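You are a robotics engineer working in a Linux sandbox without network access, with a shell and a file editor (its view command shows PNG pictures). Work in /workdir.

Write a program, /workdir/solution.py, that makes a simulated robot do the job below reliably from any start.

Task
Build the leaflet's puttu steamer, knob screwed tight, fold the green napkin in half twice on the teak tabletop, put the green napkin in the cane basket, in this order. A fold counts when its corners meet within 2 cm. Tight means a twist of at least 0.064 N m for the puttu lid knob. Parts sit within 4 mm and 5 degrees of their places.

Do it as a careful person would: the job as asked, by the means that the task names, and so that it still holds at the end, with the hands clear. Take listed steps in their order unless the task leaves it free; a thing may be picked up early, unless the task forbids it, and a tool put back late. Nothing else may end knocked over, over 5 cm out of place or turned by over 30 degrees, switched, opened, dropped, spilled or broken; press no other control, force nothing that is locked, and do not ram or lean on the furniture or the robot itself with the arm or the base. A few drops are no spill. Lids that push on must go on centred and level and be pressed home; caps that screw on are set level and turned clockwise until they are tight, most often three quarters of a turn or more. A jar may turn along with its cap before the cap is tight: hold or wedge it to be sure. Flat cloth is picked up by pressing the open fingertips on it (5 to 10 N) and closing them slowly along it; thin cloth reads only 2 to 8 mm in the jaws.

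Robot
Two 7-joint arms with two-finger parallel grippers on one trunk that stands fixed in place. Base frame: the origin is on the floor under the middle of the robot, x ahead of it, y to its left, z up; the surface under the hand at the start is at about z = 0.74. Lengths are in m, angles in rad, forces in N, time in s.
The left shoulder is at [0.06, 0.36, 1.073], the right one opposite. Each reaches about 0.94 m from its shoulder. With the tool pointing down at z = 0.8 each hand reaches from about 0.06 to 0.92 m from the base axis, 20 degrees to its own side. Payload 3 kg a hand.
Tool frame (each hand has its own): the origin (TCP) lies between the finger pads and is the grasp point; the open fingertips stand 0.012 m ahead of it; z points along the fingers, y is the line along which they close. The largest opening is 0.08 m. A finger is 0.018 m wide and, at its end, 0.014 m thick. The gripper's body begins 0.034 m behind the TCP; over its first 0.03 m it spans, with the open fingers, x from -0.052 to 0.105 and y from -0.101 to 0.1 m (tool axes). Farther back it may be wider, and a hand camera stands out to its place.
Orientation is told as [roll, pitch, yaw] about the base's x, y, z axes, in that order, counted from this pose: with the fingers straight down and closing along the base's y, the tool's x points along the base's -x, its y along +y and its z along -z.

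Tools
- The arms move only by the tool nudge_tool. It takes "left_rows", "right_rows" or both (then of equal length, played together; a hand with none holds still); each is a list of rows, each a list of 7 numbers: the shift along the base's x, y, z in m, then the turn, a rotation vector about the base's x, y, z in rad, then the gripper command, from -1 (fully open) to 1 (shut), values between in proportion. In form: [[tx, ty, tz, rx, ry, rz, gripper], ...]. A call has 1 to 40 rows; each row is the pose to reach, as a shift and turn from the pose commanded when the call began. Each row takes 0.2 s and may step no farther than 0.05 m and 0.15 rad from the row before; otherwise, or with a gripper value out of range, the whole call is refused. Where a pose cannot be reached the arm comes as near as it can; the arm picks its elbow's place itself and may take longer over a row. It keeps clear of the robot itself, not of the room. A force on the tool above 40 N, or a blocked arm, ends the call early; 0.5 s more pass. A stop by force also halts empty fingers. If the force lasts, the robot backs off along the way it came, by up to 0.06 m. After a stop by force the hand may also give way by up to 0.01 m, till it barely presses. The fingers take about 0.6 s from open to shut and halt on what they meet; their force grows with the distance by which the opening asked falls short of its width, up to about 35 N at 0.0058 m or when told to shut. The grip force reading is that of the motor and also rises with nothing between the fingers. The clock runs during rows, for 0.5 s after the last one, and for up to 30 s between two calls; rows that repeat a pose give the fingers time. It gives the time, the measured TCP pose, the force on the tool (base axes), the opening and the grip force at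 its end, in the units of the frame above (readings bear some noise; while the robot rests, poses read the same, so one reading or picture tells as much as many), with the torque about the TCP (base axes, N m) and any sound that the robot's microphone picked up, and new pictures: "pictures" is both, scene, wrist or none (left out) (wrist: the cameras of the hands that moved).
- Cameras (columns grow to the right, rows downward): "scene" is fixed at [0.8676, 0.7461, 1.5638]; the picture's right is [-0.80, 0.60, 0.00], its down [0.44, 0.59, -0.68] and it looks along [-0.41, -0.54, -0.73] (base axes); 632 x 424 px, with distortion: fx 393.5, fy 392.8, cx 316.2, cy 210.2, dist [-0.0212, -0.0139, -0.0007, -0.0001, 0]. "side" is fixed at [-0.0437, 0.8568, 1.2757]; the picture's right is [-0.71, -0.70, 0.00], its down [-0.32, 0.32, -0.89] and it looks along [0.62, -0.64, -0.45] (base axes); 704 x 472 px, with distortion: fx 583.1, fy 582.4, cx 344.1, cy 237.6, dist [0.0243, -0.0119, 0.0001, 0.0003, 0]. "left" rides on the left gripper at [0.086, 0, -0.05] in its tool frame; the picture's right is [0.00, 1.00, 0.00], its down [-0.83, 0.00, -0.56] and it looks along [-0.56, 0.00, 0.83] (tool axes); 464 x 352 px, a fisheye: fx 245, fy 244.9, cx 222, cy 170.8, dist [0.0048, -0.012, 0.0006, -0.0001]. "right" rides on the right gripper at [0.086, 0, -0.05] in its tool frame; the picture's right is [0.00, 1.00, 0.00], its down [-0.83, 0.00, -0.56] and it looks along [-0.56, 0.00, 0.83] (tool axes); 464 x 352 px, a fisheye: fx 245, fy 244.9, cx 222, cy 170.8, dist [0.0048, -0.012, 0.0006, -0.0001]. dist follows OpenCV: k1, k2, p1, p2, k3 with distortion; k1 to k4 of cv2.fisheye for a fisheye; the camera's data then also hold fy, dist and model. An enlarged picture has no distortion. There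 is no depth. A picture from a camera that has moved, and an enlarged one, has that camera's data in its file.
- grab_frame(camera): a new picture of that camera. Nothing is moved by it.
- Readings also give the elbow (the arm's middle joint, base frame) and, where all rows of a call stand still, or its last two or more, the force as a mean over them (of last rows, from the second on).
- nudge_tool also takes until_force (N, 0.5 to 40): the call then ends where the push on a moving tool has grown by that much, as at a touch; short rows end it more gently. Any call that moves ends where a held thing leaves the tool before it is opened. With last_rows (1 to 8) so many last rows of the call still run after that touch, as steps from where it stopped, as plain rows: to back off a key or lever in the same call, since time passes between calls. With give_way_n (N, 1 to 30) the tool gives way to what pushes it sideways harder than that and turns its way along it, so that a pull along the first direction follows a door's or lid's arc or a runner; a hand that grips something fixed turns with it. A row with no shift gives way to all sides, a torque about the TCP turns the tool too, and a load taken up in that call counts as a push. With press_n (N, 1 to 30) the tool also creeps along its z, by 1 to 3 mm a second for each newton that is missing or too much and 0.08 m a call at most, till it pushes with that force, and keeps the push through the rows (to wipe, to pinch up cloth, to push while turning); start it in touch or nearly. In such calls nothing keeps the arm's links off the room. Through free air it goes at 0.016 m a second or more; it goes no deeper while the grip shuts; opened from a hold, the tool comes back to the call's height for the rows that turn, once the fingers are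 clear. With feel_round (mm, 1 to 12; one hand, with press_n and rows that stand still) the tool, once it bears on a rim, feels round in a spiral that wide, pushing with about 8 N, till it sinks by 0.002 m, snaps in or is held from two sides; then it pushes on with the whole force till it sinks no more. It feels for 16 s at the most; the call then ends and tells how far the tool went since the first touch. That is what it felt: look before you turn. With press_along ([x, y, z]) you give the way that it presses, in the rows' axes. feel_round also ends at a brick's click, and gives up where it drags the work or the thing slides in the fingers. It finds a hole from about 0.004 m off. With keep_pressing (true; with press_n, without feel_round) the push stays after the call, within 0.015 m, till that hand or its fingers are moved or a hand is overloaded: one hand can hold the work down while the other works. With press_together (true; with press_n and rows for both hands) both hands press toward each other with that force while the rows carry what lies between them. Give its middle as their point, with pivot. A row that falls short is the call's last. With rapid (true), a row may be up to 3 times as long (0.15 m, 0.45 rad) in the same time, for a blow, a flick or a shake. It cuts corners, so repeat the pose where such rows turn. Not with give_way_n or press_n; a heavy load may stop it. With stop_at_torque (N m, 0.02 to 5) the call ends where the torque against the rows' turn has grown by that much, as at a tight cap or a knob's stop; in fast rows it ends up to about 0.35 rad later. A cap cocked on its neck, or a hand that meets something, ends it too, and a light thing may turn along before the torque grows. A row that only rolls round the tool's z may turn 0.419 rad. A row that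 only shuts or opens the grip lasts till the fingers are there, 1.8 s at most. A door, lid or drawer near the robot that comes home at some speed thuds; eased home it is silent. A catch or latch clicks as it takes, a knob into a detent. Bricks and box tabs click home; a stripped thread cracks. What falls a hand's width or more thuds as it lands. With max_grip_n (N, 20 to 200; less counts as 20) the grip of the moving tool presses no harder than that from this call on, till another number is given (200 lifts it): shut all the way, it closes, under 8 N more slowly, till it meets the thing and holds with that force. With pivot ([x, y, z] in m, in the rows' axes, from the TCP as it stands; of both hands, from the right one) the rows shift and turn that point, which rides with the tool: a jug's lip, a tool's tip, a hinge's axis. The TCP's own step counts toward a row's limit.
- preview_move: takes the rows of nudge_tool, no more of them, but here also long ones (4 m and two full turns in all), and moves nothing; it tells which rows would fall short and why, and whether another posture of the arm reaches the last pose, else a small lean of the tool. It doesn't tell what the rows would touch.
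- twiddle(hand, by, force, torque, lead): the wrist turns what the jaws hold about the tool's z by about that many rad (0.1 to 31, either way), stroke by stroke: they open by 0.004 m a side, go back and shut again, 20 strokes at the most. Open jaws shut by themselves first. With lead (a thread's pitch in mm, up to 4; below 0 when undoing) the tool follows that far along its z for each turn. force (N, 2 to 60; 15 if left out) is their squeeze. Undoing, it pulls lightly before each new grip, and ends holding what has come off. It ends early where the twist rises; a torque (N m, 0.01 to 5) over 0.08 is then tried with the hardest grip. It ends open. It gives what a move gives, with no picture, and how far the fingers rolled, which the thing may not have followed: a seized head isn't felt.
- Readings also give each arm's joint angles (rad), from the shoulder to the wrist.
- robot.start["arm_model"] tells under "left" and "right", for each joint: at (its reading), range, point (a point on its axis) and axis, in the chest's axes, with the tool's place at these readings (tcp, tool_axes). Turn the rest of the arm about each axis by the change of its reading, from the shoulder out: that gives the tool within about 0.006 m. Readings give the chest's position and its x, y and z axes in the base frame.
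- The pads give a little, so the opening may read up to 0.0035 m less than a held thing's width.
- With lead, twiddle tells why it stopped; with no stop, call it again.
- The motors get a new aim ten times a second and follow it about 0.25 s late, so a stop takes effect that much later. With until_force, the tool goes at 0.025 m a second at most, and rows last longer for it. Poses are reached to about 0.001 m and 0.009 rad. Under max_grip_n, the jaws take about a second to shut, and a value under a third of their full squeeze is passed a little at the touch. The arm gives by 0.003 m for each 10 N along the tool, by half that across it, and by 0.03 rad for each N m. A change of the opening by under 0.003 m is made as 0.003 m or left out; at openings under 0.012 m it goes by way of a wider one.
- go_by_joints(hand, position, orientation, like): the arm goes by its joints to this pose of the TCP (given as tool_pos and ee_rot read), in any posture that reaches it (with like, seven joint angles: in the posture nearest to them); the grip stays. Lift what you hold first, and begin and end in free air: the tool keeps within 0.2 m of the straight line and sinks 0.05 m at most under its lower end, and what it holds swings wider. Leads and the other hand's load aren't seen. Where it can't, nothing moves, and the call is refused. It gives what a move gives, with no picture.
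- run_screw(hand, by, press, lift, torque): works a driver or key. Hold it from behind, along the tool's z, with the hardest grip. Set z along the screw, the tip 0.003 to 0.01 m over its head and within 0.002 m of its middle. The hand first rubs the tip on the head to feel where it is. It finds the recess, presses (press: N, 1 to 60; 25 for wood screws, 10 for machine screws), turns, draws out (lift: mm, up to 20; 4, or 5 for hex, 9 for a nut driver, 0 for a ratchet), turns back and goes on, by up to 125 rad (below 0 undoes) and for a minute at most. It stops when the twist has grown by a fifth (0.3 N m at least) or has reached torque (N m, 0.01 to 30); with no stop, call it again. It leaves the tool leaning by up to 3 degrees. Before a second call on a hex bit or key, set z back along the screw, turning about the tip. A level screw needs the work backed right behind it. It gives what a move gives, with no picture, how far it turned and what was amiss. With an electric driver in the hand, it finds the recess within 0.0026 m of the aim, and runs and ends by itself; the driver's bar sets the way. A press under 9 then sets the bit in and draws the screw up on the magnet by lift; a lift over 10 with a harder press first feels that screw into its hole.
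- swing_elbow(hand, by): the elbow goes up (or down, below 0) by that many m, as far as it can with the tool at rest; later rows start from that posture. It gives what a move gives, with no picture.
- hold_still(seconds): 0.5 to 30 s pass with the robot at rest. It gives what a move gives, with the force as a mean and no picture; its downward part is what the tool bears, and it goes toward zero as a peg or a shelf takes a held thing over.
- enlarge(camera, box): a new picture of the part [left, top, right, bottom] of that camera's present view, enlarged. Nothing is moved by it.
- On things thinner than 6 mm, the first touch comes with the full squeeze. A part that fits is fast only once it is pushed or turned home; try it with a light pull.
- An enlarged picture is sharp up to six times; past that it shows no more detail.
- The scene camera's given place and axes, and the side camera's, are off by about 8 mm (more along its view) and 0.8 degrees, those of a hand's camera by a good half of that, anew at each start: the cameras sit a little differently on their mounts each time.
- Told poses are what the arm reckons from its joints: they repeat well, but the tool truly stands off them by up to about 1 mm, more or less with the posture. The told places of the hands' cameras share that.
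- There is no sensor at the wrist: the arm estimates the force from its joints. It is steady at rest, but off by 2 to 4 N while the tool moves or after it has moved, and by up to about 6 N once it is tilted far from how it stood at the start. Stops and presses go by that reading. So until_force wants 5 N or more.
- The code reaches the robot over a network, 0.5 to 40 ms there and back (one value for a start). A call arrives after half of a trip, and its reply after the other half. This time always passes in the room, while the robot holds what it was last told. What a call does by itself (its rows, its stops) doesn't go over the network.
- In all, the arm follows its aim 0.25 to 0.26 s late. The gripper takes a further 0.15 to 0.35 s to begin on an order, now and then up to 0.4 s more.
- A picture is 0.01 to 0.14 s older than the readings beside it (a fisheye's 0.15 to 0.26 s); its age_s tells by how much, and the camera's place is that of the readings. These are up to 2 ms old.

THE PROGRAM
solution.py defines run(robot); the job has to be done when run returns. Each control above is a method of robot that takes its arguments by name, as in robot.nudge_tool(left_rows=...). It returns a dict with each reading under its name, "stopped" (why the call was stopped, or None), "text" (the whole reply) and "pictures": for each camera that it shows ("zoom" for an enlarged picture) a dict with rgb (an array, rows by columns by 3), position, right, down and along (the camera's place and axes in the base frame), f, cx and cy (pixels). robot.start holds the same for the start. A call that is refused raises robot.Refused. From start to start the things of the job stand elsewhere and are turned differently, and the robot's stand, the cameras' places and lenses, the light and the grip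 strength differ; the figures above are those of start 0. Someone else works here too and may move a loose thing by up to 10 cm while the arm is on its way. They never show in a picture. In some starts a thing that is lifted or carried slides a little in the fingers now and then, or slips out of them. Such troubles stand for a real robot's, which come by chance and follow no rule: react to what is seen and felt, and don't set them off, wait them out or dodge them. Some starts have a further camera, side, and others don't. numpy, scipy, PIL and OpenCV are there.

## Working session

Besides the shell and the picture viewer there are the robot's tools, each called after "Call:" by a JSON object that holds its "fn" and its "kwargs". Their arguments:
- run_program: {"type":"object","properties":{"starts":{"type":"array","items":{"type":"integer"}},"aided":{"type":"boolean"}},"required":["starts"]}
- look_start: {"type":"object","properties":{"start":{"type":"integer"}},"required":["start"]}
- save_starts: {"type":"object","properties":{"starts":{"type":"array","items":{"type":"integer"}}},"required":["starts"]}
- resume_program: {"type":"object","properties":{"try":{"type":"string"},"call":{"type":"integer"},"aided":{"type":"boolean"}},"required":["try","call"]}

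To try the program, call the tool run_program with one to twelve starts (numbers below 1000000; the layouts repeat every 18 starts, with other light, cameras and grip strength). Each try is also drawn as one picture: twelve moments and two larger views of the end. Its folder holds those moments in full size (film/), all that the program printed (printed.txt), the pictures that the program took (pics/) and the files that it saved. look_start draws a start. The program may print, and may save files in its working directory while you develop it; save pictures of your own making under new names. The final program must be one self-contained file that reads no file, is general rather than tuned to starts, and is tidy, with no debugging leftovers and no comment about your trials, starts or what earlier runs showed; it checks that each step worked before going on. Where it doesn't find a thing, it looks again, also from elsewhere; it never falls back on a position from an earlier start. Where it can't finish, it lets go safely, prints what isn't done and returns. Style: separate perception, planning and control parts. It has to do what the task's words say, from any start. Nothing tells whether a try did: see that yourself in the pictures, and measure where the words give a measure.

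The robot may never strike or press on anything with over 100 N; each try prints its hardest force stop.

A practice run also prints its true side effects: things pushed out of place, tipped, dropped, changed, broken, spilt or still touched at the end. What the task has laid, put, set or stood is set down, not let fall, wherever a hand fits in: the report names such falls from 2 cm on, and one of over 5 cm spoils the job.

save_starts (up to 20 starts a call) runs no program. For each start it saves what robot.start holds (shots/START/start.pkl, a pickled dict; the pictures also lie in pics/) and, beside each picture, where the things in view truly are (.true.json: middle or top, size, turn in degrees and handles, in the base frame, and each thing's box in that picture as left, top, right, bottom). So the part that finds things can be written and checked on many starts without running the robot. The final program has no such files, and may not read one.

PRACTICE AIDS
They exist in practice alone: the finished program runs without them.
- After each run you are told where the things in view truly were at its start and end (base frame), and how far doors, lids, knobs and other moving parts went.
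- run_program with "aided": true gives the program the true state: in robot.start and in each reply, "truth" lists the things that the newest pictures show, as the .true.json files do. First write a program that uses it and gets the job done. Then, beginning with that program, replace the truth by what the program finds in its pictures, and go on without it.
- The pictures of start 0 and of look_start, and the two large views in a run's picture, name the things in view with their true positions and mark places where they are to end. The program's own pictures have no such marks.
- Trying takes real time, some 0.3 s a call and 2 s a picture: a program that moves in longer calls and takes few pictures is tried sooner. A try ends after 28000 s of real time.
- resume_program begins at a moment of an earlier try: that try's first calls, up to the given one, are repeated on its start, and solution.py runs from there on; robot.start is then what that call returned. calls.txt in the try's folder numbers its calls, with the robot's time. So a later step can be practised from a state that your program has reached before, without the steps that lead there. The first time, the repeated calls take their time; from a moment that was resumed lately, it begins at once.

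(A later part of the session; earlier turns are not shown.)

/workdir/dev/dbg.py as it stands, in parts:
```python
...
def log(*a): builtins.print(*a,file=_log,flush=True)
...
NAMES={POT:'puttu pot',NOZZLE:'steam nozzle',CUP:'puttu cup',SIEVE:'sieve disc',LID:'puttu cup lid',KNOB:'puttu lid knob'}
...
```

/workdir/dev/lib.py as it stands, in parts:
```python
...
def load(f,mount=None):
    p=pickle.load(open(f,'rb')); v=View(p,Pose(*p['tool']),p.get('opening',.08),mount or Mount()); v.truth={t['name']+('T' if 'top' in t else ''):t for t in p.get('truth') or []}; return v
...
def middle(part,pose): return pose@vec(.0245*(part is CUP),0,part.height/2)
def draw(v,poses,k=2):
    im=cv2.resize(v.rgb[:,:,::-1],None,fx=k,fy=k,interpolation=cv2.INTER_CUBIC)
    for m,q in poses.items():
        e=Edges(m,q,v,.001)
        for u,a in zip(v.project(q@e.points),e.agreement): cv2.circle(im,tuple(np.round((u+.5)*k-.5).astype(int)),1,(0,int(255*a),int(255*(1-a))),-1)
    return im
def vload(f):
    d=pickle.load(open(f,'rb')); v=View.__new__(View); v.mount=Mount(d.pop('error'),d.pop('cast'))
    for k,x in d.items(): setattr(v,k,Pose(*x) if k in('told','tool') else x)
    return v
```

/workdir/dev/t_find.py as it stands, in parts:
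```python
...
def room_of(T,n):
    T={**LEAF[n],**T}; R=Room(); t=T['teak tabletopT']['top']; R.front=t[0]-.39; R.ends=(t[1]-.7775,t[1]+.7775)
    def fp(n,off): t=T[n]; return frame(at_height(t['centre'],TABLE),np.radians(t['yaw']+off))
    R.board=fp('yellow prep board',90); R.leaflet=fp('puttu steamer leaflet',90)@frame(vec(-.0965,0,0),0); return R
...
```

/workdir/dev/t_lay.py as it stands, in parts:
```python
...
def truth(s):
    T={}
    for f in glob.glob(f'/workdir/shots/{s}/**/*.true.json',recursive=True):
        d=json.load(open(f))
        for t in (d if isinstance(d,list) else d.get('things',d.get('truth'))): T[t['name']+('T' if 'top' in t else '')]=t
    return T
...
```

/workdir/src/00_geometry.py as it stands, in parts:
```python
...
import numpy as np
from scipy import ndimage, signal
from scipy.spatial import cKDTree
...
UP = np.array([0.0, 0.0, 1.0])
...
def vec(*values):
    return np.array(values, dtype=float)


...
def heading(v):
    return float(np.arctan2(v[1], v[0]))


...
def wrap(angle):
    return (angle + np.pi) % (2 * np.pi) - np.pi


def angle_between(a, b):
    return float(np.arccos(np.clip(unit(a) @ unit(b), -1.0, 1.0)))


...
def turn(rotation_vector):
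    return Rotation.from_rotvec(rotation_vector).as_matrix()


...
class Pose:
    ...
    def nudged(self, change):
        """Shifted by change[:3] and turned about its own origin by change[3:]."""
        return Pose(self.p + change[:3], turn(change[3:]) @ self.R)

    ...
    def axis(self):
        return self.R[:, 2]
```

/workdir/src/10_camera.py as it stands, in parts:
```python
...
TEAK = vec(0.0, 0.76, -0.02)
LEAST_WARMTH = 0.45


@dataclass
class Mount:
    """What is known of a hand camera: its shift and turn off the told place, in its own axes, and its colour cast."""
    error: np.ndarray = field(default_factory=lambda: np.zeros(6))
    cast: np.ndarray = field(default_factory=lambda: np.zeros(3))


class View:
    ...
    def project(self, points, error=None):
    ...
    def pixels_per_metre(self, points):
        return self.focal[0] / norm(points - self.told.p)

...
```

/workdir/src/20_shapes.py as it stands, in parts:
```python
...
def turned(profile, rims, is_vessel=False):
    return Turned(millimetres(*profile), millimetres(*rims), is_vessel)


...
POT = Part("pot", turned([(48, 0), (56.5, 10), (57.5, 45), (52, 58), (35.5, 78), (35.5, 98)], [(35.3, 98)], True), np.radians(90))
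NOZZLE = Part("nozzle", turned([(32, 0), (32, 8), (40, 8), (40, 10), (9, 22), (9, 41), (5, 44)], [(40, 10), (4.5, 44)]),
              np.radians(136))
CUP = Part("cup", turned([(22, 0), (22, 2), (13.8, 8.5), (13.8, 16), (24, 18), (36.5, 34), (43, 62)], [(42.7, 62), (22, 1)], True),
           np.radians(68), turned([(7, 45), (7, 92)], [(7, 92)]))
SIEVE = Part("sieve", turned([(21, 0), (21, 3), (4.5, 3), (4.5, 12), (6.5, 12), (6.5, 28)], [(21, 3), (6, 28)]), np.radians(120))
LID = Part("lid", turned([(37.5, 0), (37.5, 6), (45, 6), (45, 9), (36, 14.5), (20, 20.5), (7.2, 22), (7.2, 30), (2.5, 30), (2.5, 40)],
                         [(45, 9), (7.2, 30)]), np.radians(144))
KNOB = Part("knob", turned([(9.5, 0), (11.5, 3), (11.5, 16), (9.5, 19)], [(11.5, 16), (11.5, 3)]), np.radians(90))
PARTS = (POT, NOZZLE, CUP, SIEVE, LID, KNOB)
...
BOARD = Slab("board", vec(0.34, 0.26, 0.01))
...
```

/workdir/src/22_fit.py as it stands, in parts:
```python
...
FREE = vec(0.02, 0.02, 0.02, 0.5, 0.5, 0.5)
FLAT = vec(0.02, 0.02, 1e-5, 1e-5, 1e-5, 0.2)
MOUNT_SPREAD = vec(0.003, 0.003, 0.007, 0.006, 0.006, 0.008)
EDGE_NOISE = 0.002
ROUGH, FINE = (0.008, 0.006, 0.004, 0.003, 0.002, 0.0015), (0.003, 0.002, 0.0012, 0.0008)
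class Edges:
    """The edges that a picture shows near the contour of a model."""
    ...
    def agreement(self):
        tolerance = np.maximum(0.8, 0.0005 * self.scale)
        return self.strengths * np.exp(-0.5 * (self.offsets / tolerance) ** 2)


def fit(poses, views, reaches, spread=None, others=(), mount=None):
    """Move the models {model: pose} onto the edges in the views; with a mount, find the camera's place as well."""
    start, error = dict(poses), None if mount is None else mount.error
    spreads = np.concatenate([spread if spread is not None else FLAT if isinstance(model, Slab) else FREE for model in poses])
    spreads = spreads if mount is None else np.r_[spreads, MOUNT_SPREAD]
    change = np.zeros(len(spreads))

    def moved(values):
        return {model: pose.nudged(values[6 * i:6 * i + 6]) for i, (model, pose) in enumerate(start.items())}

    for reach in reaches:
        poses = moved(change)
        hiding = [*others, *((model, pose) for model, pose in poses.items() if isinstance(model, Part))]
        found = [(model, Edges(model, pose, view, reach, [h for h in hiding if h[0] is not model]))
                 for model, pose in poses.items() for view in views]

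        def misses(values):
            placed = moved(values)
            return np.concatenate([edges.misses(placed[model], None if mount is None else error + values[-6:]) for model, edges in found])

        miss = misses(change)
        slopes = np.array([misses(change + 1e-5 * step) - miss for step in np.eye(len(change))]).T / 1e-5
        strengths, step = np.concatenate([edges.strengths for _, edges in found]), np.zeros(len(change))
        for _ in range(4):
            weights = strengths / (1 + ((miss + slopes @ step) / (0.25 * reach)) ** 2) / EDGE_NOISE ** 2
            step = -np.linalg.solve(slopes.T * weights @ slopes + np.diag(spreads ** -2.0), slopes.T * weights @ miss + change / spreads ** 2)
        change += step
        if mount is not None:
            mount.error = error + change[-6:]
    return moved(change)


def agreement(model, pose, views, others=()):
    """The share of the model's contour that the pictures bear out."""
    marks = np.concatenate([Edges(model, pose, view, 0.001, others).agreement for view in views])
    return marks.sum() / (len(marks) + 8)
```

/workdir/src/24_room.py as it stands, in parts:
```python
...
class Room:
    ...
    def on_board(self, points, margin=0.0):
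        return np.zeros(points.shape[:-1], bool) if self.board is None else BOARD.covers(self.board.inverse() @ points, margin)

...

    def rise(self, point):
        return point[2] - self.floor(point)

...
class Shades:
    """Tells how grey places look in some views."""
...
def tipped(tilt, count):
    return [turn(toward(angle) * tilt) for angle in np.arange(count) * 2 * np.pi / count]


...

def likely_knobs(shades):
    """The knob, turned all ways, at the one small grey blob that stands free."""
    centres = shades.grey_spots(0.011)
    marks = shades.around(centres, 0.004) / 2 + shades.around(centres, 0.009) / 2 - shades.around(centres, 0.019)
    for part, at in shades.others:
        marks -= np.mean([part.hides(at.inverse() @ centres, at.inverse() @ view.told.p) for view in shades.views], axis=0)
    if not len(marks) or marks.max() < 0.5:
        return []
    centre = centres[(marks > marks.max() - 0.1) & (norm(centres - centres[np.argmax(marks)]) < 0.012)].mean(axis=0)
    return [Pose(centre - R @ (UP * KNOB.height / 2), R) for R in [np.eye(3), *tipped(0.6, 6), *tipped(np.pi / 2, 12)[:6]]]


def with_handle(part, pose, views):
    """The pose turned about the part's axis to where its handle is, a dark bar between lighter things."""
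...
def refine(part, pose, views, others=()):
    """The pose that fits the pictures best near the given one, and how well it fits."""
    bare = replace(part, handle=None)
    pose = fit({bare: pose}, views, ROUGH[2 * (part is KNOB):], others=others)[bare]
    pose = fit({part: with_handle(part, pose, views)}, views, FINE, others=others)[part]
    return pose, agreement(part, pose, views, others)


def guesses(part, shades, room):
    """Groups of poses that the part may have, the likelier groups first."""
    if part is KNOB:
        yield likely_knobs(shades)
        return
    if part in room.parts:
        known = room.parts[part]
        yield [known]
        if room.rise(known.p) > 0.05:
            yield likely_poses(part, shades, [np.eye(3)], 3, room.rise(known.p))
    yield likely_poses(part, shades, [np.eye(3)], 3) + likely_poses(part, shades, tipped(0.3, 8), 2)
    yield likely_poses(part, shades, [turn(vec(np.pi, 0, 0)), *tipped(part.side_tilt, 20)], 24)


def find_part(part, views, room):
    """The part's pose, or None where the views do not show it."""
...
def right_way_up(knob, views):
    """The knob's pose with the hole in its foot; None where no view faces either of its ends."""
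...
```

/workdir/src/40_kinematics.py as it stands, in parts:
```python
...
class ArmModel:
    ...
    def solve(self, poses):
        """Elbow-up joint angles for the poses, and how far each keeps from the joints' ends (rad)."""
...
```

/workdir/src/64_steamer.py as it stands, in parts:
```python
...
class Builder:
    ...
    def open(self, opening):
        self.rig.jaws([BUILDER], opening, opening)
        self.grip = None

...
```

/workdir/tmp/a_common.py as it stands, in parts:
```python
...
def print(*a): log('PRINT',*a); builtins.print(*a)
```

View /workdir/tmp/a.png

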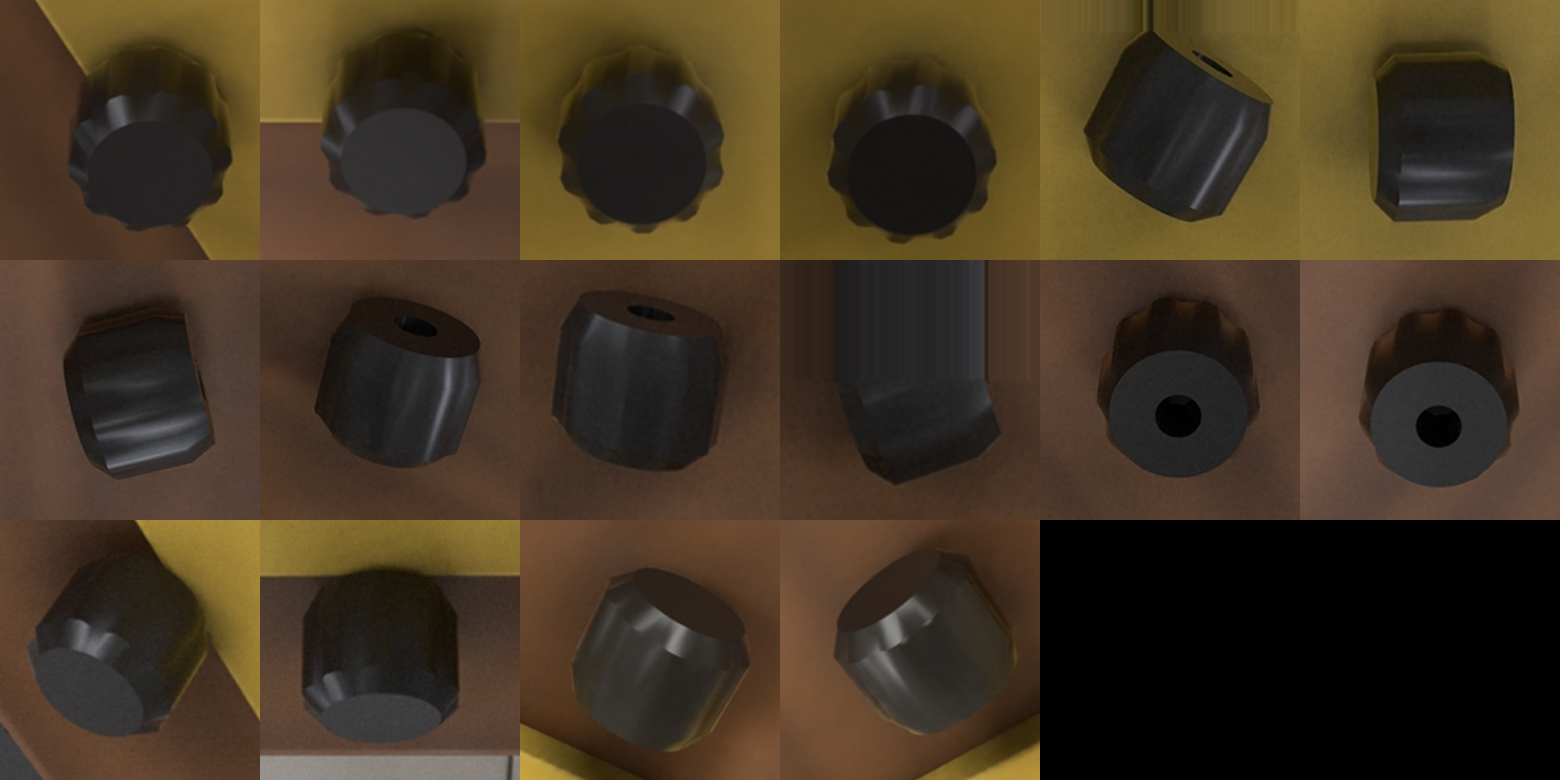

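```bash
cd /workdir; python3 - <<'E'
import re
s=open('src/22_fit.py').read()
old=s[s.index("def fit(poses"):s.index("def agreement(model")]
new='''def fit(poses, views, reaches, spread=None, others=(), mount=None):
    """Move the models {model: pose} onto the edges in the views; with a mount, learn more of the camera's place as well."""
    start, error = dict(poses), None if mount is None else mount.error
    spreads = [spread if spread is not None else FLAT if isinstance(model, Slab) else FREE for model in poses]
    prior = linalg.block_diag(np.diag(np.concatenate(spreads) ** -2.0), *[] if mount is None else [mount.certainty])
    change = np.zeros(len(prior))

    def moved(values):
        return {model: pose.nudged(values[6 * i:6 * i + 6]) for i, (model, pose) in enumerate(start.items())}

    for reach in reaches:
        poses = moved(change)
        hiding = [*others, *((model, pose) for model, pose in poses.items() if isinstance(model, Part))]
        found = [(model, Edges(model, pose, view, reach, [h for h in hiding if h[0] is not model]))
                 for model, pose in poses.items() for view in views]

        def misses(values):
            placed = moved(values)
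            return np.concatenate([edges.misses(placed[model], None if mount is None else error + values[-6:]) for model, edges in found])

        miss = misses(change)
        slopes = np.array([misses(change + 1e-5 * step) - miss for step in np.eye(len(change))]).T / 1e-5
        strengths, step = np.concatenate([edges.strengths for _, edges in found]), np.zeros(len(change))
        for _ in range(4):
            weights = strengths / (1 + ((miss + slopes @ step) / (0.25 * reach)) ** 2) / EDGE_NOISE ** 2
            certainty = slopes.T * weights @ slopes + prior
            step = -np.linalg.solve(certainty, slopes.T * weights @ miss + prior @ change)
        change += step
        if mount is not None:
            mount.error = error + change[-6:]
    if mount is not None:
        mount.certainty = np.linalg.inv(np.linalg.inv(certainty)[-6:, -6:])
    return moved(change)


'''
s=s.replace(old,new).replace("MOUNT_SPREAD = vec(0.003, 0.003, 0.007, 0.006, 0.006, 0.008)\n","")
open('src/22_fit.py','w').write(s)
s=open('src/10_camera.py').read()
s=s.replace("LEAST_WARMTH = 0.45\n","LEAST_WARMTH = 0.45\nMOUNT_SPREAD = vec(0.003, 0.003, 0.007, 0.006, 0.006, 0.008)\n")
s=s.replace("""its shift and turn off the told place, in its own axes, and its colour cast.\"\"\"""","""its shift and turn off the told place (in its own axes), its colour cast, and how sure the former is.\"\"\"""")
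s=s.replace("""    cast: np.ndarray = field(default_factory=lambda: np.zeros(3))
""","""    cast: np.ndarray = field(default_factory=lambda: np.zeros(3))
    certainty: np.ndarray = field(default_factory=lambda: np.diag(MOUNT_SPREAD ** -2.0))
""")
open('src/10_camera.py','w').write(s)
s=open('src/00_geometry.py').read()
s=s.replace("from scipy import ndimage, signal","from scipy import linalg, ndimage, signal")
open('src/00_geometry.py','w').write(s)
E
cat > dev/t_seq.py <<'E'
import sys; ARG=sys.argv[1:]; sys.argv=sys.argv[:1]; exec(open('dev/t_find.py').read().split("if __name__")[0])
BY={S.name:S for S in PARTS}
for d in sorted(glob.glob('runs/044_*'))[int(ARG[0])::int(ARG[1])]:
    V=[vload(d+'/v%02d.vw'%i) for i in (1,2,3)]; T=V[-1].truth; M0=vload(d+'/v04.vw').mount; M=Mount(M0.error.copy(),M0.cast)
    for v in V: v.mount=M
    n=int(d.split('start')[1])%18; R=room_of(T,n)
    for P in (POT,LID,NOZZLE,CUP,SIEVE):
        q=find_part(P,V,R)
        if q: R.parts[P]=q
    R.board=fit({BOARD:R.board},V,(.008,.005,.003))[BOARD]
    fit({BOARD:R.board,**R.parts},V,FINE,mount=M); print(d,'mount',np.round(M.error*1000,1),'sd',np.round(1000*np.sqrt(np.diag(np.linalg.inv(M.certainty))),1))
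    out=[]
    for m in re.finditer(r'inspect v(\d+)-(\d+) #\d+ t[\d.]+ (\w+) err',open(d+'/log.txt').read()):
        P=BY[m[3]]
        if P is KNOB: continue
        W=[vload(d+'/v%02d.vw'%i) for i in range(int(m[1]),int(m[2])+1)]; t=W[-1].truth[NAMES[P]]; es=[]
        if t['tilt']>3: continue
        c=np.array(t['centre']); Rr=turn(UP*np.radians(t['yaw'])); g=Pose(c-Rr@[.0245*(P is CUP),0,P.height/2],Rr)
        for v in W: v.mount=M0
        q0,m0=refine(P,g,W)
        for v in W: v.mount=M
        q1,m1=refine(P,g,W); q2=fit({P:q1},W,(.003,.002,.0012,.0008),mount=M)[P]; m2=agreement(P,q2,W)
        h=UP*P.body.rims[0,1]
        dy=np.degrees(abs(wrap(heading(W[0].told.axis)-heading(W[-1].told.axis))))
        print('  ',P.name.ljust(7),'%3.0f'%dy,*['%s %.2f'%(np.round(1000*(q@h-g@h),1),mm) for q,mm in((q0,m0),(q1,m1),(q2,m2))])
    print('   final',np.round(M.error*1000,1),flush=True)
E
(python3 dev/t_seq.py 0 4 > tmp/o1.txt & python3 dev/t_seq.py 1 4 > tmp/o2.txt; wait); cat tmp/o1.txt tmp/o2.txt
```

```text
runs/044_start109 mount [-3.6 -2.2  4.2  0.3  8.4 -4.9] sd [1.3 1.1 0.6 2.5 3.9 6.2]
   pot      59 [ 3.4  2.9 -0.9] 0.68 [ 3.1  2.6 -0.7] 0.68 [ 3.2  2.6 -0.7] 0.68
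   nozzle   59 [2.  2.6 0.2] 0.77 [2.3 2.4 0.2] 0.84 [2.5 2.3 0.1] 0.87
   pot      60 [ 3.3  2.8 -1.6] 0.67 [ 2.7  2.5 -1.7] 0.65 [ 2.7  2.5 -1.7] 0.65
   pot      61 [ 3.2  2.8 -1.5] 0.67 [ 2.7  2.6 -1.6] 0.66 [ 2.7  2.6 -1.6] 0.66
   nozzle   60 [1.5 2.8 0.7] 0.75 [2.1 2.7 0.6] 0.83 [2.1 2.7 0.5] 0.84
   cup      60 [2.4 3.2 0.6] 0.68 [2.2 2.8 0.2] 0.69 [2.2 2.8 0.2] 0.69
   sieve    59 [2.2 2.9 1.2] 0.77 [2.3 2.5 0.7] 0.83 [2.3 2.5 0.7] 0.83
   lid      60 [3.  1.8 0.6] 0.75 [2.5 1.8 0.1] 0.77 [2.5 1.8 0.1] 0.77
   final [-3.9 -2.5  4.1 -0.3  9.2 -5.7]
runs/044_start116 mount [-2.6  1.9  7.8 -5.8  7.1 -3.9] sd [1.2 1.1 0.5 2.2 3.8 5.9]
   pot      60 [ 0.1 -2.2 -0.2] 0.71 [ 0.6 -2.1  0.3] 0.76 [ 0.6 -2.   0.3] 0.76
   pot      60 [ 0.8 -1.5 -4. ] 0.58 [ 1.2 -1.2 -2.8] 0.64 [ 1.3 -1.1 -2.7] 0.65
   nozzle   60 [ 0.7 -1.2 -1. ] 0.88 [ 1.1 -1.1 -0.2] 0.84 [ 1.1 -1.1 -0.3] 0.86
   final [-2.4  1.8  7.8 -6.1  6.4 -3. ]
runs/044_start121 mount [-1.8 -1.3  5.1 -0.8  6.9 -3.1] sd [1.2 0.8 0.5 1.6 3.8 6. ]
   pot      60 [ 2.2 -2.2 -3. ] 0.62 [ 2.  -2.1 -3.3] 0.59 [ 2.1 -2.2 -3.2] 0.61
   nozzle  135 [ 1.8 -0.7 -0.5] 0.76 [ 1.6 -0.8 -0.9] 0.72 [ 1.8 -0.8 -1. ] 0.83
   nozzle   60 [ 2.  -2.1 -0.7] 0.77 [ 1.9 -2.  -0.9] 0.81 [ 1.9 -1.9 -0.9] 0.83
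   cup      60 [ 0.8 -1.5 -2.6] 0.58 [ 1.2 -1.4 -2.5] 0.57 [ 1.3 -1.4 -2.4] 0.57
   cup      61 [ 2.3 -0.5 -0.5] 0.72 [ 2.5 -0.5 -0.7] 0.70 [ 2.4 -0.5 -0.7] 0.71
   sieve    60 [ 1.4 -1.2 -0.5] 0.80 [ 1.6 -1.4 -0.7] 0.81 [ 1.6 -1.4 -0.6] 0.81
   lid      60 [ 2.3 -1.2 -0.4] 0.70 [ 2.5 -1.3 -0.6] 0.73 [ 2.5 -1.2 -0.6] 0.73
   final [-0.9 -1.3  5.2 -0.7  4.3 -0.3]
runs/044_start111 mount [ -0.3  -0.6   4.1   1.5   0.3 -13.6] sd [1.2 1.2 0.5 2.5 3.8 6. ]
   pot      60 [ 1.   1.7 -3.1] 0.62 [ 1.5  1.2 -3.1] 0.62 [ 1.6  1.1 -3.1] 0.63
   nozzle  120 [ 1.2  1.7 -1.1] 0.77 [ 1.1  1.6 -0.2] 0.70 [ 1.1  1.7 -0.7] 0.76
   nozzle   59 [ 1.1  1.8 -1.6] 0.83 [ 1.   1.6 -1.2] 0.79 [ 1.   1.7 -1.3] 0.80
   cup      60 [ 1.1  1.2 -2.5] 0.55 [ 1.1  1.  -2.2] 0.54 [ 1.1  1.  -2.2] 0.55
   sieve    59 [ 1.   1.4 -1.2] 0.80 [ 1.   1.2 -0.8] 0.77 [ 1.   1.2 -0.9] 0.78
   lid      60 [ 1.1  1.4 -1.6] 0.71 [ 1.   1.2 -1.4] 0.71 [ 1.   1.2 -1.4] 0.71
   final [ -0.   -1.1   4.    0.6  -0.4 -12.9]
runs/044_start117 mount [ 2.3  2.3  5.4 -0.1  1.4  1.5] sd [1.1 1.2 0.5 2.6 3.5 6.6]
   pot      60 [-0.9  0.5 -2.2] 0.58 [-0.4  0.6 -1.7] 0.57 [-0.4  0.5 -1.8] 0.56
   nozzle   60 [-1.2  0.4  0.1] 0.86 [-0.9  0.3  0.7] 0.77 [-1.   0.4  0.4] 0.82
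   cup      60 [-1.6  0.   0.6] 0.70 [-1.8 -0.1  0.9] 0.68 [-1.9 -0.2  1. ] 0.74
   sieve    61 [-2.1  0.1  1.3] 0.78 [-2.2 -0.   1.7] 0.75 [-2.2 -0.   1.7] 0.75
   sieve    60 [-1.7 -0.1  0.7] 0.81 [-1.8 -0.2  1. ] 0.79 [-1.8 -0.2  1. ] 0.79
   lid      60 [-2.2  0.5  0.4] 0.73 [-2.3  0.3  0.6] 0.69 [-2.3  0.4  0.6] 0.70
   lid      59 [-1.6  0.5  0.5] 0.69 [-1.4  0.7  0.7] 0.70 [-1.4  0.7  0.7] 0.70
   cup      59 [ 0.2  1.1 -1. ] 0.53 [ 0.3  1.2 -0.6] 0.54 [0.1 1.  0. ] 0.60
   lid      60 [-1.5  0.7  0.2] 0.74 [-1.3  0.8  0.4] 0.71 [-1.3  0.8  0.3] 0.71
   final [ 2.6  1.7  5.2 -1.4  0.2  3.2]
runs/044_start123 mount [-3.9  0.9 -0.8  8.3  8.  -2.8] sd [1.1 1.2 0.6 2.6 3.5 6.5]
   pot      60 [ 0.4 -2.6 -1.6] 0.66 [ 0.6 -2.2 -1.2] 0.65 [ 0.6 -2.3 -1.3] 0.64
   nozzle   60 [ 1.2 -1.5 -0.6] 0.84 [ 1.1 -1.6  0.1] 0.83 [ 1.1 -1.6  0.1] 0.84
   nozzle   60 [ 1.2 -1.4 -1.9] 0.80 [ 1.  -1.5 -1.4] 0.81 [ 1.  -1.5 -1.5] 0.82
   cup      60 [ 0.7 -2.1 -3.2] 0.47 [ 0.3 -2.2 -2.8] 0.49 [ 0.3 -2.2 -2.7] 0.49
   cup      61 [ 0.6 -1.  -1.5] 0.66 [ 0.7 -1.3 -1.1] 0.69 [ 0.7 -1.3 -1. ] 0.69
   sieve    59 [ 1.  -1.6 -2.4] 0.81 [ 1.2 -1.7 -1.5] 0.81 [ 1.2 -1.7 -1.6] 0.81
   sieve    60 [ 0.6 -1.6 -1.9] 0.80 [ 0.8 -1.7 -1.1] 0.80 [ 0.8 -1.7 -1.2] 0.80
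   lid      61 [-0.1 -2.  -2. ] 0.69 [ 0.1 -1.7 -1.5] 0.72 [ 0.2 -1.6 -1.5] 0.73
   final [-4.1  0.7 -0.9  8.   8.4 -3.1]
```

```bash
cd /workdir; for s in 109 123 117; do echo == $s; grep -E "inspect|held|lower|PRINT|ADDED" runs/044_start$s/log.txt | cut -c1-170 | head -32; done
```

```text
== 109
   inspect v4-5 #20 t29.7 pot err [ 4.6  4.1 -0.9] tilt 2/0 true [0.554, 0.429, 0.799] -33.0
   lower pot h -0.5 dxy [-0.4 -0.1] w 0.0372 F [-2.  -2.   5.9]
   held pot err [ 2.6  3.1 -0.5] tilt 0/0 true [0.437, 0.847, 0.789] -33.0
   inspect v6-7 #57 t98.0 nozzle err [1.9 2.6 0.2] tilt 1/0 true [0.418, 0.459, 0.772] 89.0
   lower nozzle h 6.3 dxy [-0.2  0.1] w 0.0171 F [-1.7 -0.8  5.3]
   held nozzle err [0.5 0.9 0.3] tilt 0/2 true [0.439, 0.849, 0.859] 90.0
PRINT Building the steamer: the nozzle came to rest 6 mm off the height of its seat.
   lower nozzle h 0.0 dxy [ 0.7 -0.6] w 0.0171 F [-1.8  0.   5.7]
   held nozzle err [0.7 0.6 0. ] tilt 0/0 true [0.58, 0.479, 0.772] 90.0
   inspect v8-9 #94 t151.8 pot err [ 3.7  2.7 -1.6] tilt 0/0 true [0.436, 0.848, 0.789] -32.0
   inspect v10-11 #100 t157.0 pot err [ 3.6  2.7 -1.5] tilt 0/0 true [0.436, 0.848, 0.789] -32.0
   lower pot h -0.3 dxy [ 0.8 -0.4] w 0.0379 F [-1.1 -0.6  6. ]
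   held pot err [ 3.7  2.1 -0.3] tilt 0/0 true [0.437, 0.848, 0.789] -32.0
   inspect v12-13 #139 t221.0 nozzle err [1.4 2.8 0.8] tilt 1/0 true [0.58, 0.479, 0.772] 90.0
   lower nozzle h -0.2 dxy [0.3 0.3] w 0.0171 F [-0.9 -2.   5.1]
   held nozzle err [ 1.5  1.2 -0.2] tilt 0/0 true [0.44, 0.849, 0.853] 90.0
ADDED nozzle #164 t 254.5 real 347 foot [0.4411 0.8498 0.74  ]
   inspect v14-15 #170 t261.9 cup err [1.3 3.1 1.8] tilt 2/0 true [0.465, 0.613, 0.781] 179.0
   lower cup h 0.3 dxy [-0.1  0.1] w 0.0384 F [-2.3  0.5  7.5]
   held cup err [ 0.6 -0.   0.2] tilt 0/0 true [0.416, 0.85, 0.889] 178.0
ADDED cup #195 t 315.1 real 412 foot [0.4411 0.8498 0.74  ]
   inspect v16-17 #202 t321.9 sieve err [3.1 2.6 1.9] tilt 24/24 true [0.722, 0.517, 0.761] 92.0
   lower sieve h 1.9 dxy [0.1 0.5] w 0.0122 F [-2.9  0.3  5.9]
   held sieve err [1.1 0.6 1.9] tilt 0/0 true [0.659, 0.48, 0.764] 107.0
   inspect v18-19 #223 t349.2 sieve err [2.4 3.2 1.1] tilt 2/0 true [0.659, 0.48, 0.764] 107.0
   lower sieve h 0.3 dxy [-0.1  0.6] w 0.0123 F [-1.8 -2.7  6.8]
   held sieve err [1.  0.4 0.3] tilt 0/0 true [0.44, 0.85, 0.894] 107.0
ADDED sieve #242 t 381.2 real 500 foot [0.4411 0.8498 0.74  ]
   inspect v20-21 #249 t388.1 lid err [3.2 1.6 0.6] tilt 1/0 true [0.609, 0.65, 0.77] -153.0
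   lower lid h -0.8 dxy [-0.6  0.6] w 0.015 F [-0.9 -2.7  6. ]
   held lid err [ 0.5  0.4 -0.8] tilt 0/0 true [0.44, 0.85, 0.933] -153.0
ADDED lid #272 t 418.9 real 556 foot [0.4411 0.8498 0.74  ]
== 123
   inspect v4-5 #21 t30.5 pot err [ 0.9 -1.6 -1.6] tilt 1/0 true [0.472, 0.388, 0.799] 10.0
   lower pot h -2.1 dxy [-0.3  0.5] w 0.0376 F [-1.9 -1.   7. ]
   held pot err [ 1.   0.  -2.1] tilt 0/0 true [0.421, 0.826, 0.789] 9.0
   inspect v6-7 #57 t101.4 nozzle err [ 1.2 -1.5 -0.6] tilt 0/0 true [0.31, 0.431, 0.772] -10.0
   lower nozzle h 0.2 dxy [ 0.3 -0.3] w 0.0173 F [0.8 1.4 7.2]
   held nozzle err [1.4 0.2 0.2] tilt 0/0 true [0.431, 0.425, 0.772] -9.0
   inspect v8-9 #78 t128.2 nozzle err [ 1.3 -1.3 -1.9] tilt 1/0 true [0.431, 0.425, 0.772] -9.0
   lower nozzle h -0.4 dxy [-0.1  0.4] w 0.0173 F [-1.3 -1.2  5.9]
   held nozzle err [ 0.4 -0.1 -0.4] tilt 0/0 true [0.422, 0.827, 0.853] -10.0
ADDED nozzle #100 t 160.0 real 240 foot [0.4225 0.8265 0.74  ]
   inspect v10-11 #106 t167.3 cup err [ 0.8 -3.  -3.3] tilt 2/0 true [0.282, 0.604, 0.781] 26.0
   lower cup h -1.1 dxy [0.3 0.2] w 0.0043 F [1.1 0.2 4.8]
   held cup err [-1.  -2.1 -2.3] tilt 0/3 true [0.367, 0.694, 0.772] 17.0
   inspect v12-13 #129 t197.6 cup err [ 1.5 -3.7 -1.4] tilt 2/0 true [0.367, 0.695, 0.771] 16.0
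   lower cup h 0.1 dxy [0.1 0.2] w 0.0383 F [ 0.  -0.1  3.6]
   held cup err [ 0.4 -1.9  0.3] tilt 0/0 true [0.446, 0.835, 0.889] 20.0
ADDED cup #152 t 250.1 real 372 foot [0.4225 0.8265 0.74  ]
   inspect v14-15 #160 t258.1 sieve err [ 1.2 -1.5 -2.4] tilt 1/0 true [0.597, 0.576, 0.764] 146.0
   lower sieve h -2.8 dxy [0.3 0.6] w 0.0124 F [-1.4  0.3  6.1]
   held sieve err [ 1.3 -0.9 -2.8] tilt 0/0 true [0.571, 0.737, 0.754] 146.0
   inspect v16-17 #180 t286.8 sieve err [ 0.3 -1.7 -2.1] tilt 1/0 true [0.571, 0.737, 0.754] 146.0
   lower sieve h -0.4 dxy [0.7 0.9] w 0.0122 F [-0.5  0.3  5.9]
   held sieve err [ 0.2 -0.6 -0.4] tilt 0/0 true [0.423, 0.828, 0.894] 146.0
ADDED sieve #199 t 316.1 real 446 foot [0.4225 0.8265 0.74  ]
   inspect v18-19 #206 t323.6 lid err [-0.3 -2.  -2. ] tilt 1/0 true [0.499, 0.593, 0.77] 10.0
   lower lid h 0.1 dxy [-0.1  0. ] w 0.0151 F [-0.3  0.4  5.7]
   held lid err [-0.6 -0.5  0.1] tilt 0/0 true [0.423, 0.827, 0.933] 10.0
ADDED lid #227 t 353.2 real 499 foot [0.4225 0.8265 0.74  ]
   inspect v20-21 #234 t361.6 knob err [ 1.1 -1.2 -4.4] tilt 2/0 true [0.519, 0.509, 0.759] 87.0
   lower knob h 0.5 dxy [0.1 0.7] w 0.0229 F [-0.2 -0.9  4.9]
   held knob err [-0.4  0.2  0. ] tilt 0/0 true [0.423, 0.827, 0.956] 117.0
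ADDED knob #316 t 515.5 real 769 foot [0.4225 0.8265 0.74  ]
== 117
   inspect v4-5 #21 t30.2 pot err [ 0.1  0.7 -2.2] tilt 1/0 true [0.572, 0.367, 0.799] 49.0
   lower pot h 0.1 dxy [0.6 0.6] w 0.0384 F [0.  0.  6.1]
   held pot err [-1.5  0.9  0.1] tilt 0/0 true [0.44, 0.785, 0.789] 49.0
   inspect v6-7 #56 t96.0 nozzle err [-1.1  0.4  0.1] tilt 0/0 true [0.427, 0.366, 0.772] 94.0
   lower nozzle h -0.3 dxy [-0.2  0.8] w 0.017 F [-0.7 -0.5  4.9]
   held nozzle err [ 0.5  0.9 -0.3] tilt 0/0 true [0.439, 0.786, 0.853] 93.0
ADDED nozzle #79 t 129.5 real 197 foot [0.4396 0.7861 0.74  ]
   inspect v8-9 #85 t135.9 cup err [-2.3 -0.7  1.2] tilt 1/0 true [0.486, 0.523, 0.781] -176.0
   lower cup h 0.6 dxy [0.2 0.3] w 0.0381 F [-1.3 -1.8  3.5]
   held cup err [-0.7 -0.5  0.6] tilt 0/0 true [0.416, 0.787, 0.889] 178.0
ADDED cup #110 t 184.4 real 283 foot [0.4396 0.7861 0.74  ]
   inspect v10-11 #117 t193.1 sieve err [-2.1 -0.2  1.3] tilt 2/0 true [0.71, 0.441, 0.764] 108.0
   lower sieve h 1.3 dxy [ 0.8 -0.3] w 0.0122 F [-2.7 -0.8  6.1]
   held sieve err [-0.2 -1.1  1.3] tilt 0/0 true [0.669, 0.386, 0.764] 109.0
   inspect v12-13 #139 t220.1 sieve err [-1.7 -0.3  0.6] tilt 1/0 true [0.669, 0.386, 0.764] 109.0
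   lower sieve h -0.1 dxy [0.2 0.4] w 0.0121 F [-1.9 -0.8  5.1]
   held sieve err [-0.2  0.5 -0.1] tilt 0/0 true [0.44, 0.786, 0.894] 109.0
ADDED sieve #161 t 254.3 real 382 foot [0.4396 0.7861 0.74  ]
   inspect v14-15 #169 t262.7 lid err [-2.3  0.4  0.4] tilt 1/0 true [0.626, 0.565, 0.77] -162.0
  #184 t=281.1 nudge_tool stopped in row 1 (left hand): the held thing left the tool; the commanded pose is now the measured one
PRINT Building the steamer: a hand did not get to its place (stopped in row 1 (left hand): the held thing left the tool; the commanded pose is now the measured one).
   inspect v16-17 #193 t290.9 lid err [-1.5  0.7  0.5] tilt 1/0 true [0.623, 0.565, 0.77] -165.0
   inspect v18-19 #199 t298.6 cup err [-1.1 -0.5  1. ] tilt 3/0 true [0.416, 0.787, 0.888] 178.0
   inspect v20-21 #220 t337.7 lid err [-1.5  0.8  0.2] tilt 1/0 true [0.623, 0.565, 0.77] -165.0
   lower lid h -0.2 dxy [0.4 0.5] w 0.0146 F [-0.2 -1.8  4.9]
   held lid err [-0.1 -0.6 -0.2] tilt 0/0 true [0.441, 0.788, 0.933] -165.0
ADDED lid #244 t 370.2 real 520 foot [0.4405 0.7869 0.74  ]
   inspect v22-23 #253 t381.0 knob err [-1.8 -0.1  0.2] tilt 2/0 true [0.378, 0.434, 0.759] -135.0
   lower knob h -0.4 dxy [-0.2  0.7] w 0.0228 F [-1.7 -1.   6. ]
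   held knob err [-2.2 -0.2 -0.9] tilt 0/2 true [0.46, 0.466, 0.76] -135.0
   inspect v24-25 #276 t410.5 knob err [-1.8  0.9  1.5] tilt 2/0 true [0.46, 0.466, 0.759] -135.0
   lower knob h 0.2 dxy [-0.5 -0.2] w 0.0223 F [-1.9 -1.   7.4]
```

```bash
cd /workdir; python3 - <<'E'
s=open('src/20_shapes.py').read()
s=s.replace('''turned([(9.5, 0), (11.5, 3), (11.5, 16), (9.5, 19)], [(11.5, 16), (11.5, 3)])''','''turned([(10, 0), (11.7, 3), (11.7, 16), (9.2, 19)], [(9.2, 19), (10, 0), (11.7, 16), (11.7, 3)])''')
open('src/20_shapes.py','w').write(s)
s=open('src/24_room.py').read()
s=s.replace('''    def rise(self, point):''','''    def near_board_edge(self, point, distance):
        return self.on_board(point, distance) and not self.on_board(point, -distance)

    def rise(self, point):''')
s=s.replace('''def likely_knobs(shades):
    """The knob, turned all ways, at the one small grey blob that stands free."""''','''def likely_knobs(shades, room):
    """The knob at the one small grey blob that stands free, turned in all the ways that it can rest there."""''')
s=s.replace('''    return [Pose(centre - R @ (UP * KNOB.height / 2), R) for R in [np.eye(3), *tipped(0.6, 6), *tipped(np.pi / 2, 12)[:6]]]
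''','''    turns = [np.eye(3), *tipped(np.pi / 2, 16)[:8], *tipped(0.6, 6) * room.near_board_edge(centre, 0.016)]
    return [Pose(centre - R @ (UP * KNOB.height / 2), R) for R in turns]
''')
s=s.replace("yield likely_knobs(shades)","yield likely_knobs(shades, room)")
s=s.replace('''    bare = replace(part, handle=None)
    pose = fit({bare: pose}, views, ROUGH[2 * (part is KNOB):], others=others)[bare]
    pose = fit({part: with_handle(part, pose, views)}, views, FINE, others=others)[part]
''','''    bare = replace(part, handle=None)
    spread = LEVEL if part is KNOB and abs(pose.axis[2] - round(pose.axis[2])) < 0.01 else FREE
    pose = fit({bare: pose}, views, ROUGH[2 * (part is KNOB):], spread, others)[bare]
    pose = fit({part: with_handle(part, pose, views)}, views, FINE, spread, others)[part]
''')
open('src/24_room.py','w').write(s)
s=open('src/22_fit.py').read()
s=s.replace("FLAT = vec(","LEVEL = vec(0.02, 0.02, 0.02, 1e-5, 1e-5, 0.5)\nFLAT = vec(")
open('src/22_fit.py','w').write(s)
E
cat > dev/t_knob2.py <<'E'
import sys; sys.argv=sys.argv[:1]+['0','1']+sys.argv[1:]; exec(open('dev/t_find.py').read().split("if __name__")[0])
ims=[]; BY={S.name:S for S in PARTS}
for d in sorted(glob.glob('runs/04[3-9]_*')):
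  if not os.path.exists(d+'/v04.vw'): continue
  L=open(d+'/log.txt').read()
  if ' knob err' not in L.split('survey knob')[1]: continue
  f=d+'/mount.pkl'
  if not os.path.exists(f):
    M0=vload(d+'/v04.vw').mount; M=Mount(M0.error.copy(),M0.cast); M.certainty=np.diag(vec(.003,.003,.002,.003,.004,.006)**-2.)
    for m in re.finditer(r'inspect v(\d+)-(\d+) #\d+ t[\d.]+ (\w+) err',L):
        P=BY[m[3]]; W=[vload(d+'/v%02d.vw'%i) for i in range(int(m[1]),int(m[2])+1)]; t=W[-1].truth[NAMES[P]]
        if t['tilt']>1 or P not in(NOZZLE,SIEVE,LID): continue
        for v in W: v.mount=M
        fit({P:Pose(np.array(t['centre'])-UP*P.height/2,np.eye(3))},W,ROUGH[1:]+FINE[2:],vec(.0004,.0004,.0004,.001,.001,.001),mount=M)
    pickle.dump((M.error,M.cast),open(f,'wb'))
  M=Mount(*pickle.load(open(f,'rb')))
  for m in re.finditer(r'inspect v(\d+)-(\d+).* knob err',L):
    V=[vload(d+'/v%02d.vw'%i) for i in range(int(m[1]),int(m[2])+1)]; T=V[-1].truth; t=T['puttu lid knob']; R=room_of(T,int(d.split('start')[1])%18)
    for v in V: v.mount=M
    res=[refine(KNOB,g,V) for g in likely_knobs(Shades(V,R,[]),R)]
    tl=lambda q:np.degrees(angle_between(q.axis,UP))
    if not res: print(d,m[1],'none'); continue
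    q,mm=max(res,key=lambda r:r[1]); up=max([r[1] for r in res if abs(r[0].axis[2])>.999]+[0]); sd=max([r[1] for r in res if abs(r[0].axis[2])<=.01]+[0]); ln=max([r[1] for r in res if .01<abs(r[0].axis[2])<=.999]+[0])
    w=right_way_up(q,V)
    print(d[5:],m[1],len(V),'true',t['tilt'],'est %.0f'%tl(q),w and '%.0f'%tl(w),'up %.2f side %.2f lean %.2f'%(up,sd,ln),np.round(1000*(middle(KNOB,q)-t['centre']),1))
    if t['tilt']>5 or len(ims)<4:
        for v in V[:3]:
            im=draw(v,{KNOB:q},2); u=2*v.project(np.array([q@(UP*.01)]))[0]; k=int(.044*v.pixels_per_metre(q.p))
            ims.append(cv2.resize(cv2.getRectSubPix(im,(2*k,2*k),tuple(map(float,u))),(220,220),interpolation=cv2.INTER_AREA))
ims+=[0*ims[0]]*(-len(ims)%7); cv2.imwrite('tmp/a.png',np.vstack([np.hstack(ims[i:i+7]) for i in range(0,len(ims),7)]))
E
time python3 dev/t_knob2.py
```

```text
043_start17 40 2 true 0 est 0 0 up 0.46 side 0.36 lean 0.43 [1.4 0.4 2. ]
043_start17 42 2 true 0 est 0 0 up 0.47 side 0.33 lean 0.00 [ 2.5 -2.7  0.1]
043_start46 34 2 true 0 est 0 0 up 0.58 side 0.39 lean 0.00 [-1.2  2.6 -0.7]
043_start5 36 2 true 0 est 0 0 up 0.53 side 0.39 lean 0.00 [ 1.3  0.8 -4.5]
044_start109 22 2 true 0 est 90 None up 0.49 side 0.50 lean 0.00 [ 2.9  4.8 -4.3]
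044_start111 18 2 true 0 est 0 0 up 0.44 side 0.36 lean 0.00 [1.3 3.1 0.1]
044_start112 26 2 true 0 est 0 0 up 0.65 side 0.43 lean 0.00 [-1.8  0.5 -1.9]
044_start112 28 2 true 0 est 0 0 up 0.64 side 0.42 lean 0.00 [-2.   0.5 -2.6]
044_start112 30 2 true 89 est 90 None up 0.43 side 0.67 lean 0.00 [-2.2 -0.  -4.5]Traceback (most recent call last):
  File "/workdir/dev/t_knob2.py", line 20, in <module>
    res=[refine(KNOB,g,V) for g in likely_knobs(Shades(V,R,[]),R)]
                                   ~~~~~~~~~~~~^^^^^^^^^^^^^^^^^^
  File "<string>", line 687, in likely_knobs
TypeError: can't multiply sequence by non-int of type 'numpy.bool'

real	0m5.099s
user	0m5.094s
sys	0m0.164s
```

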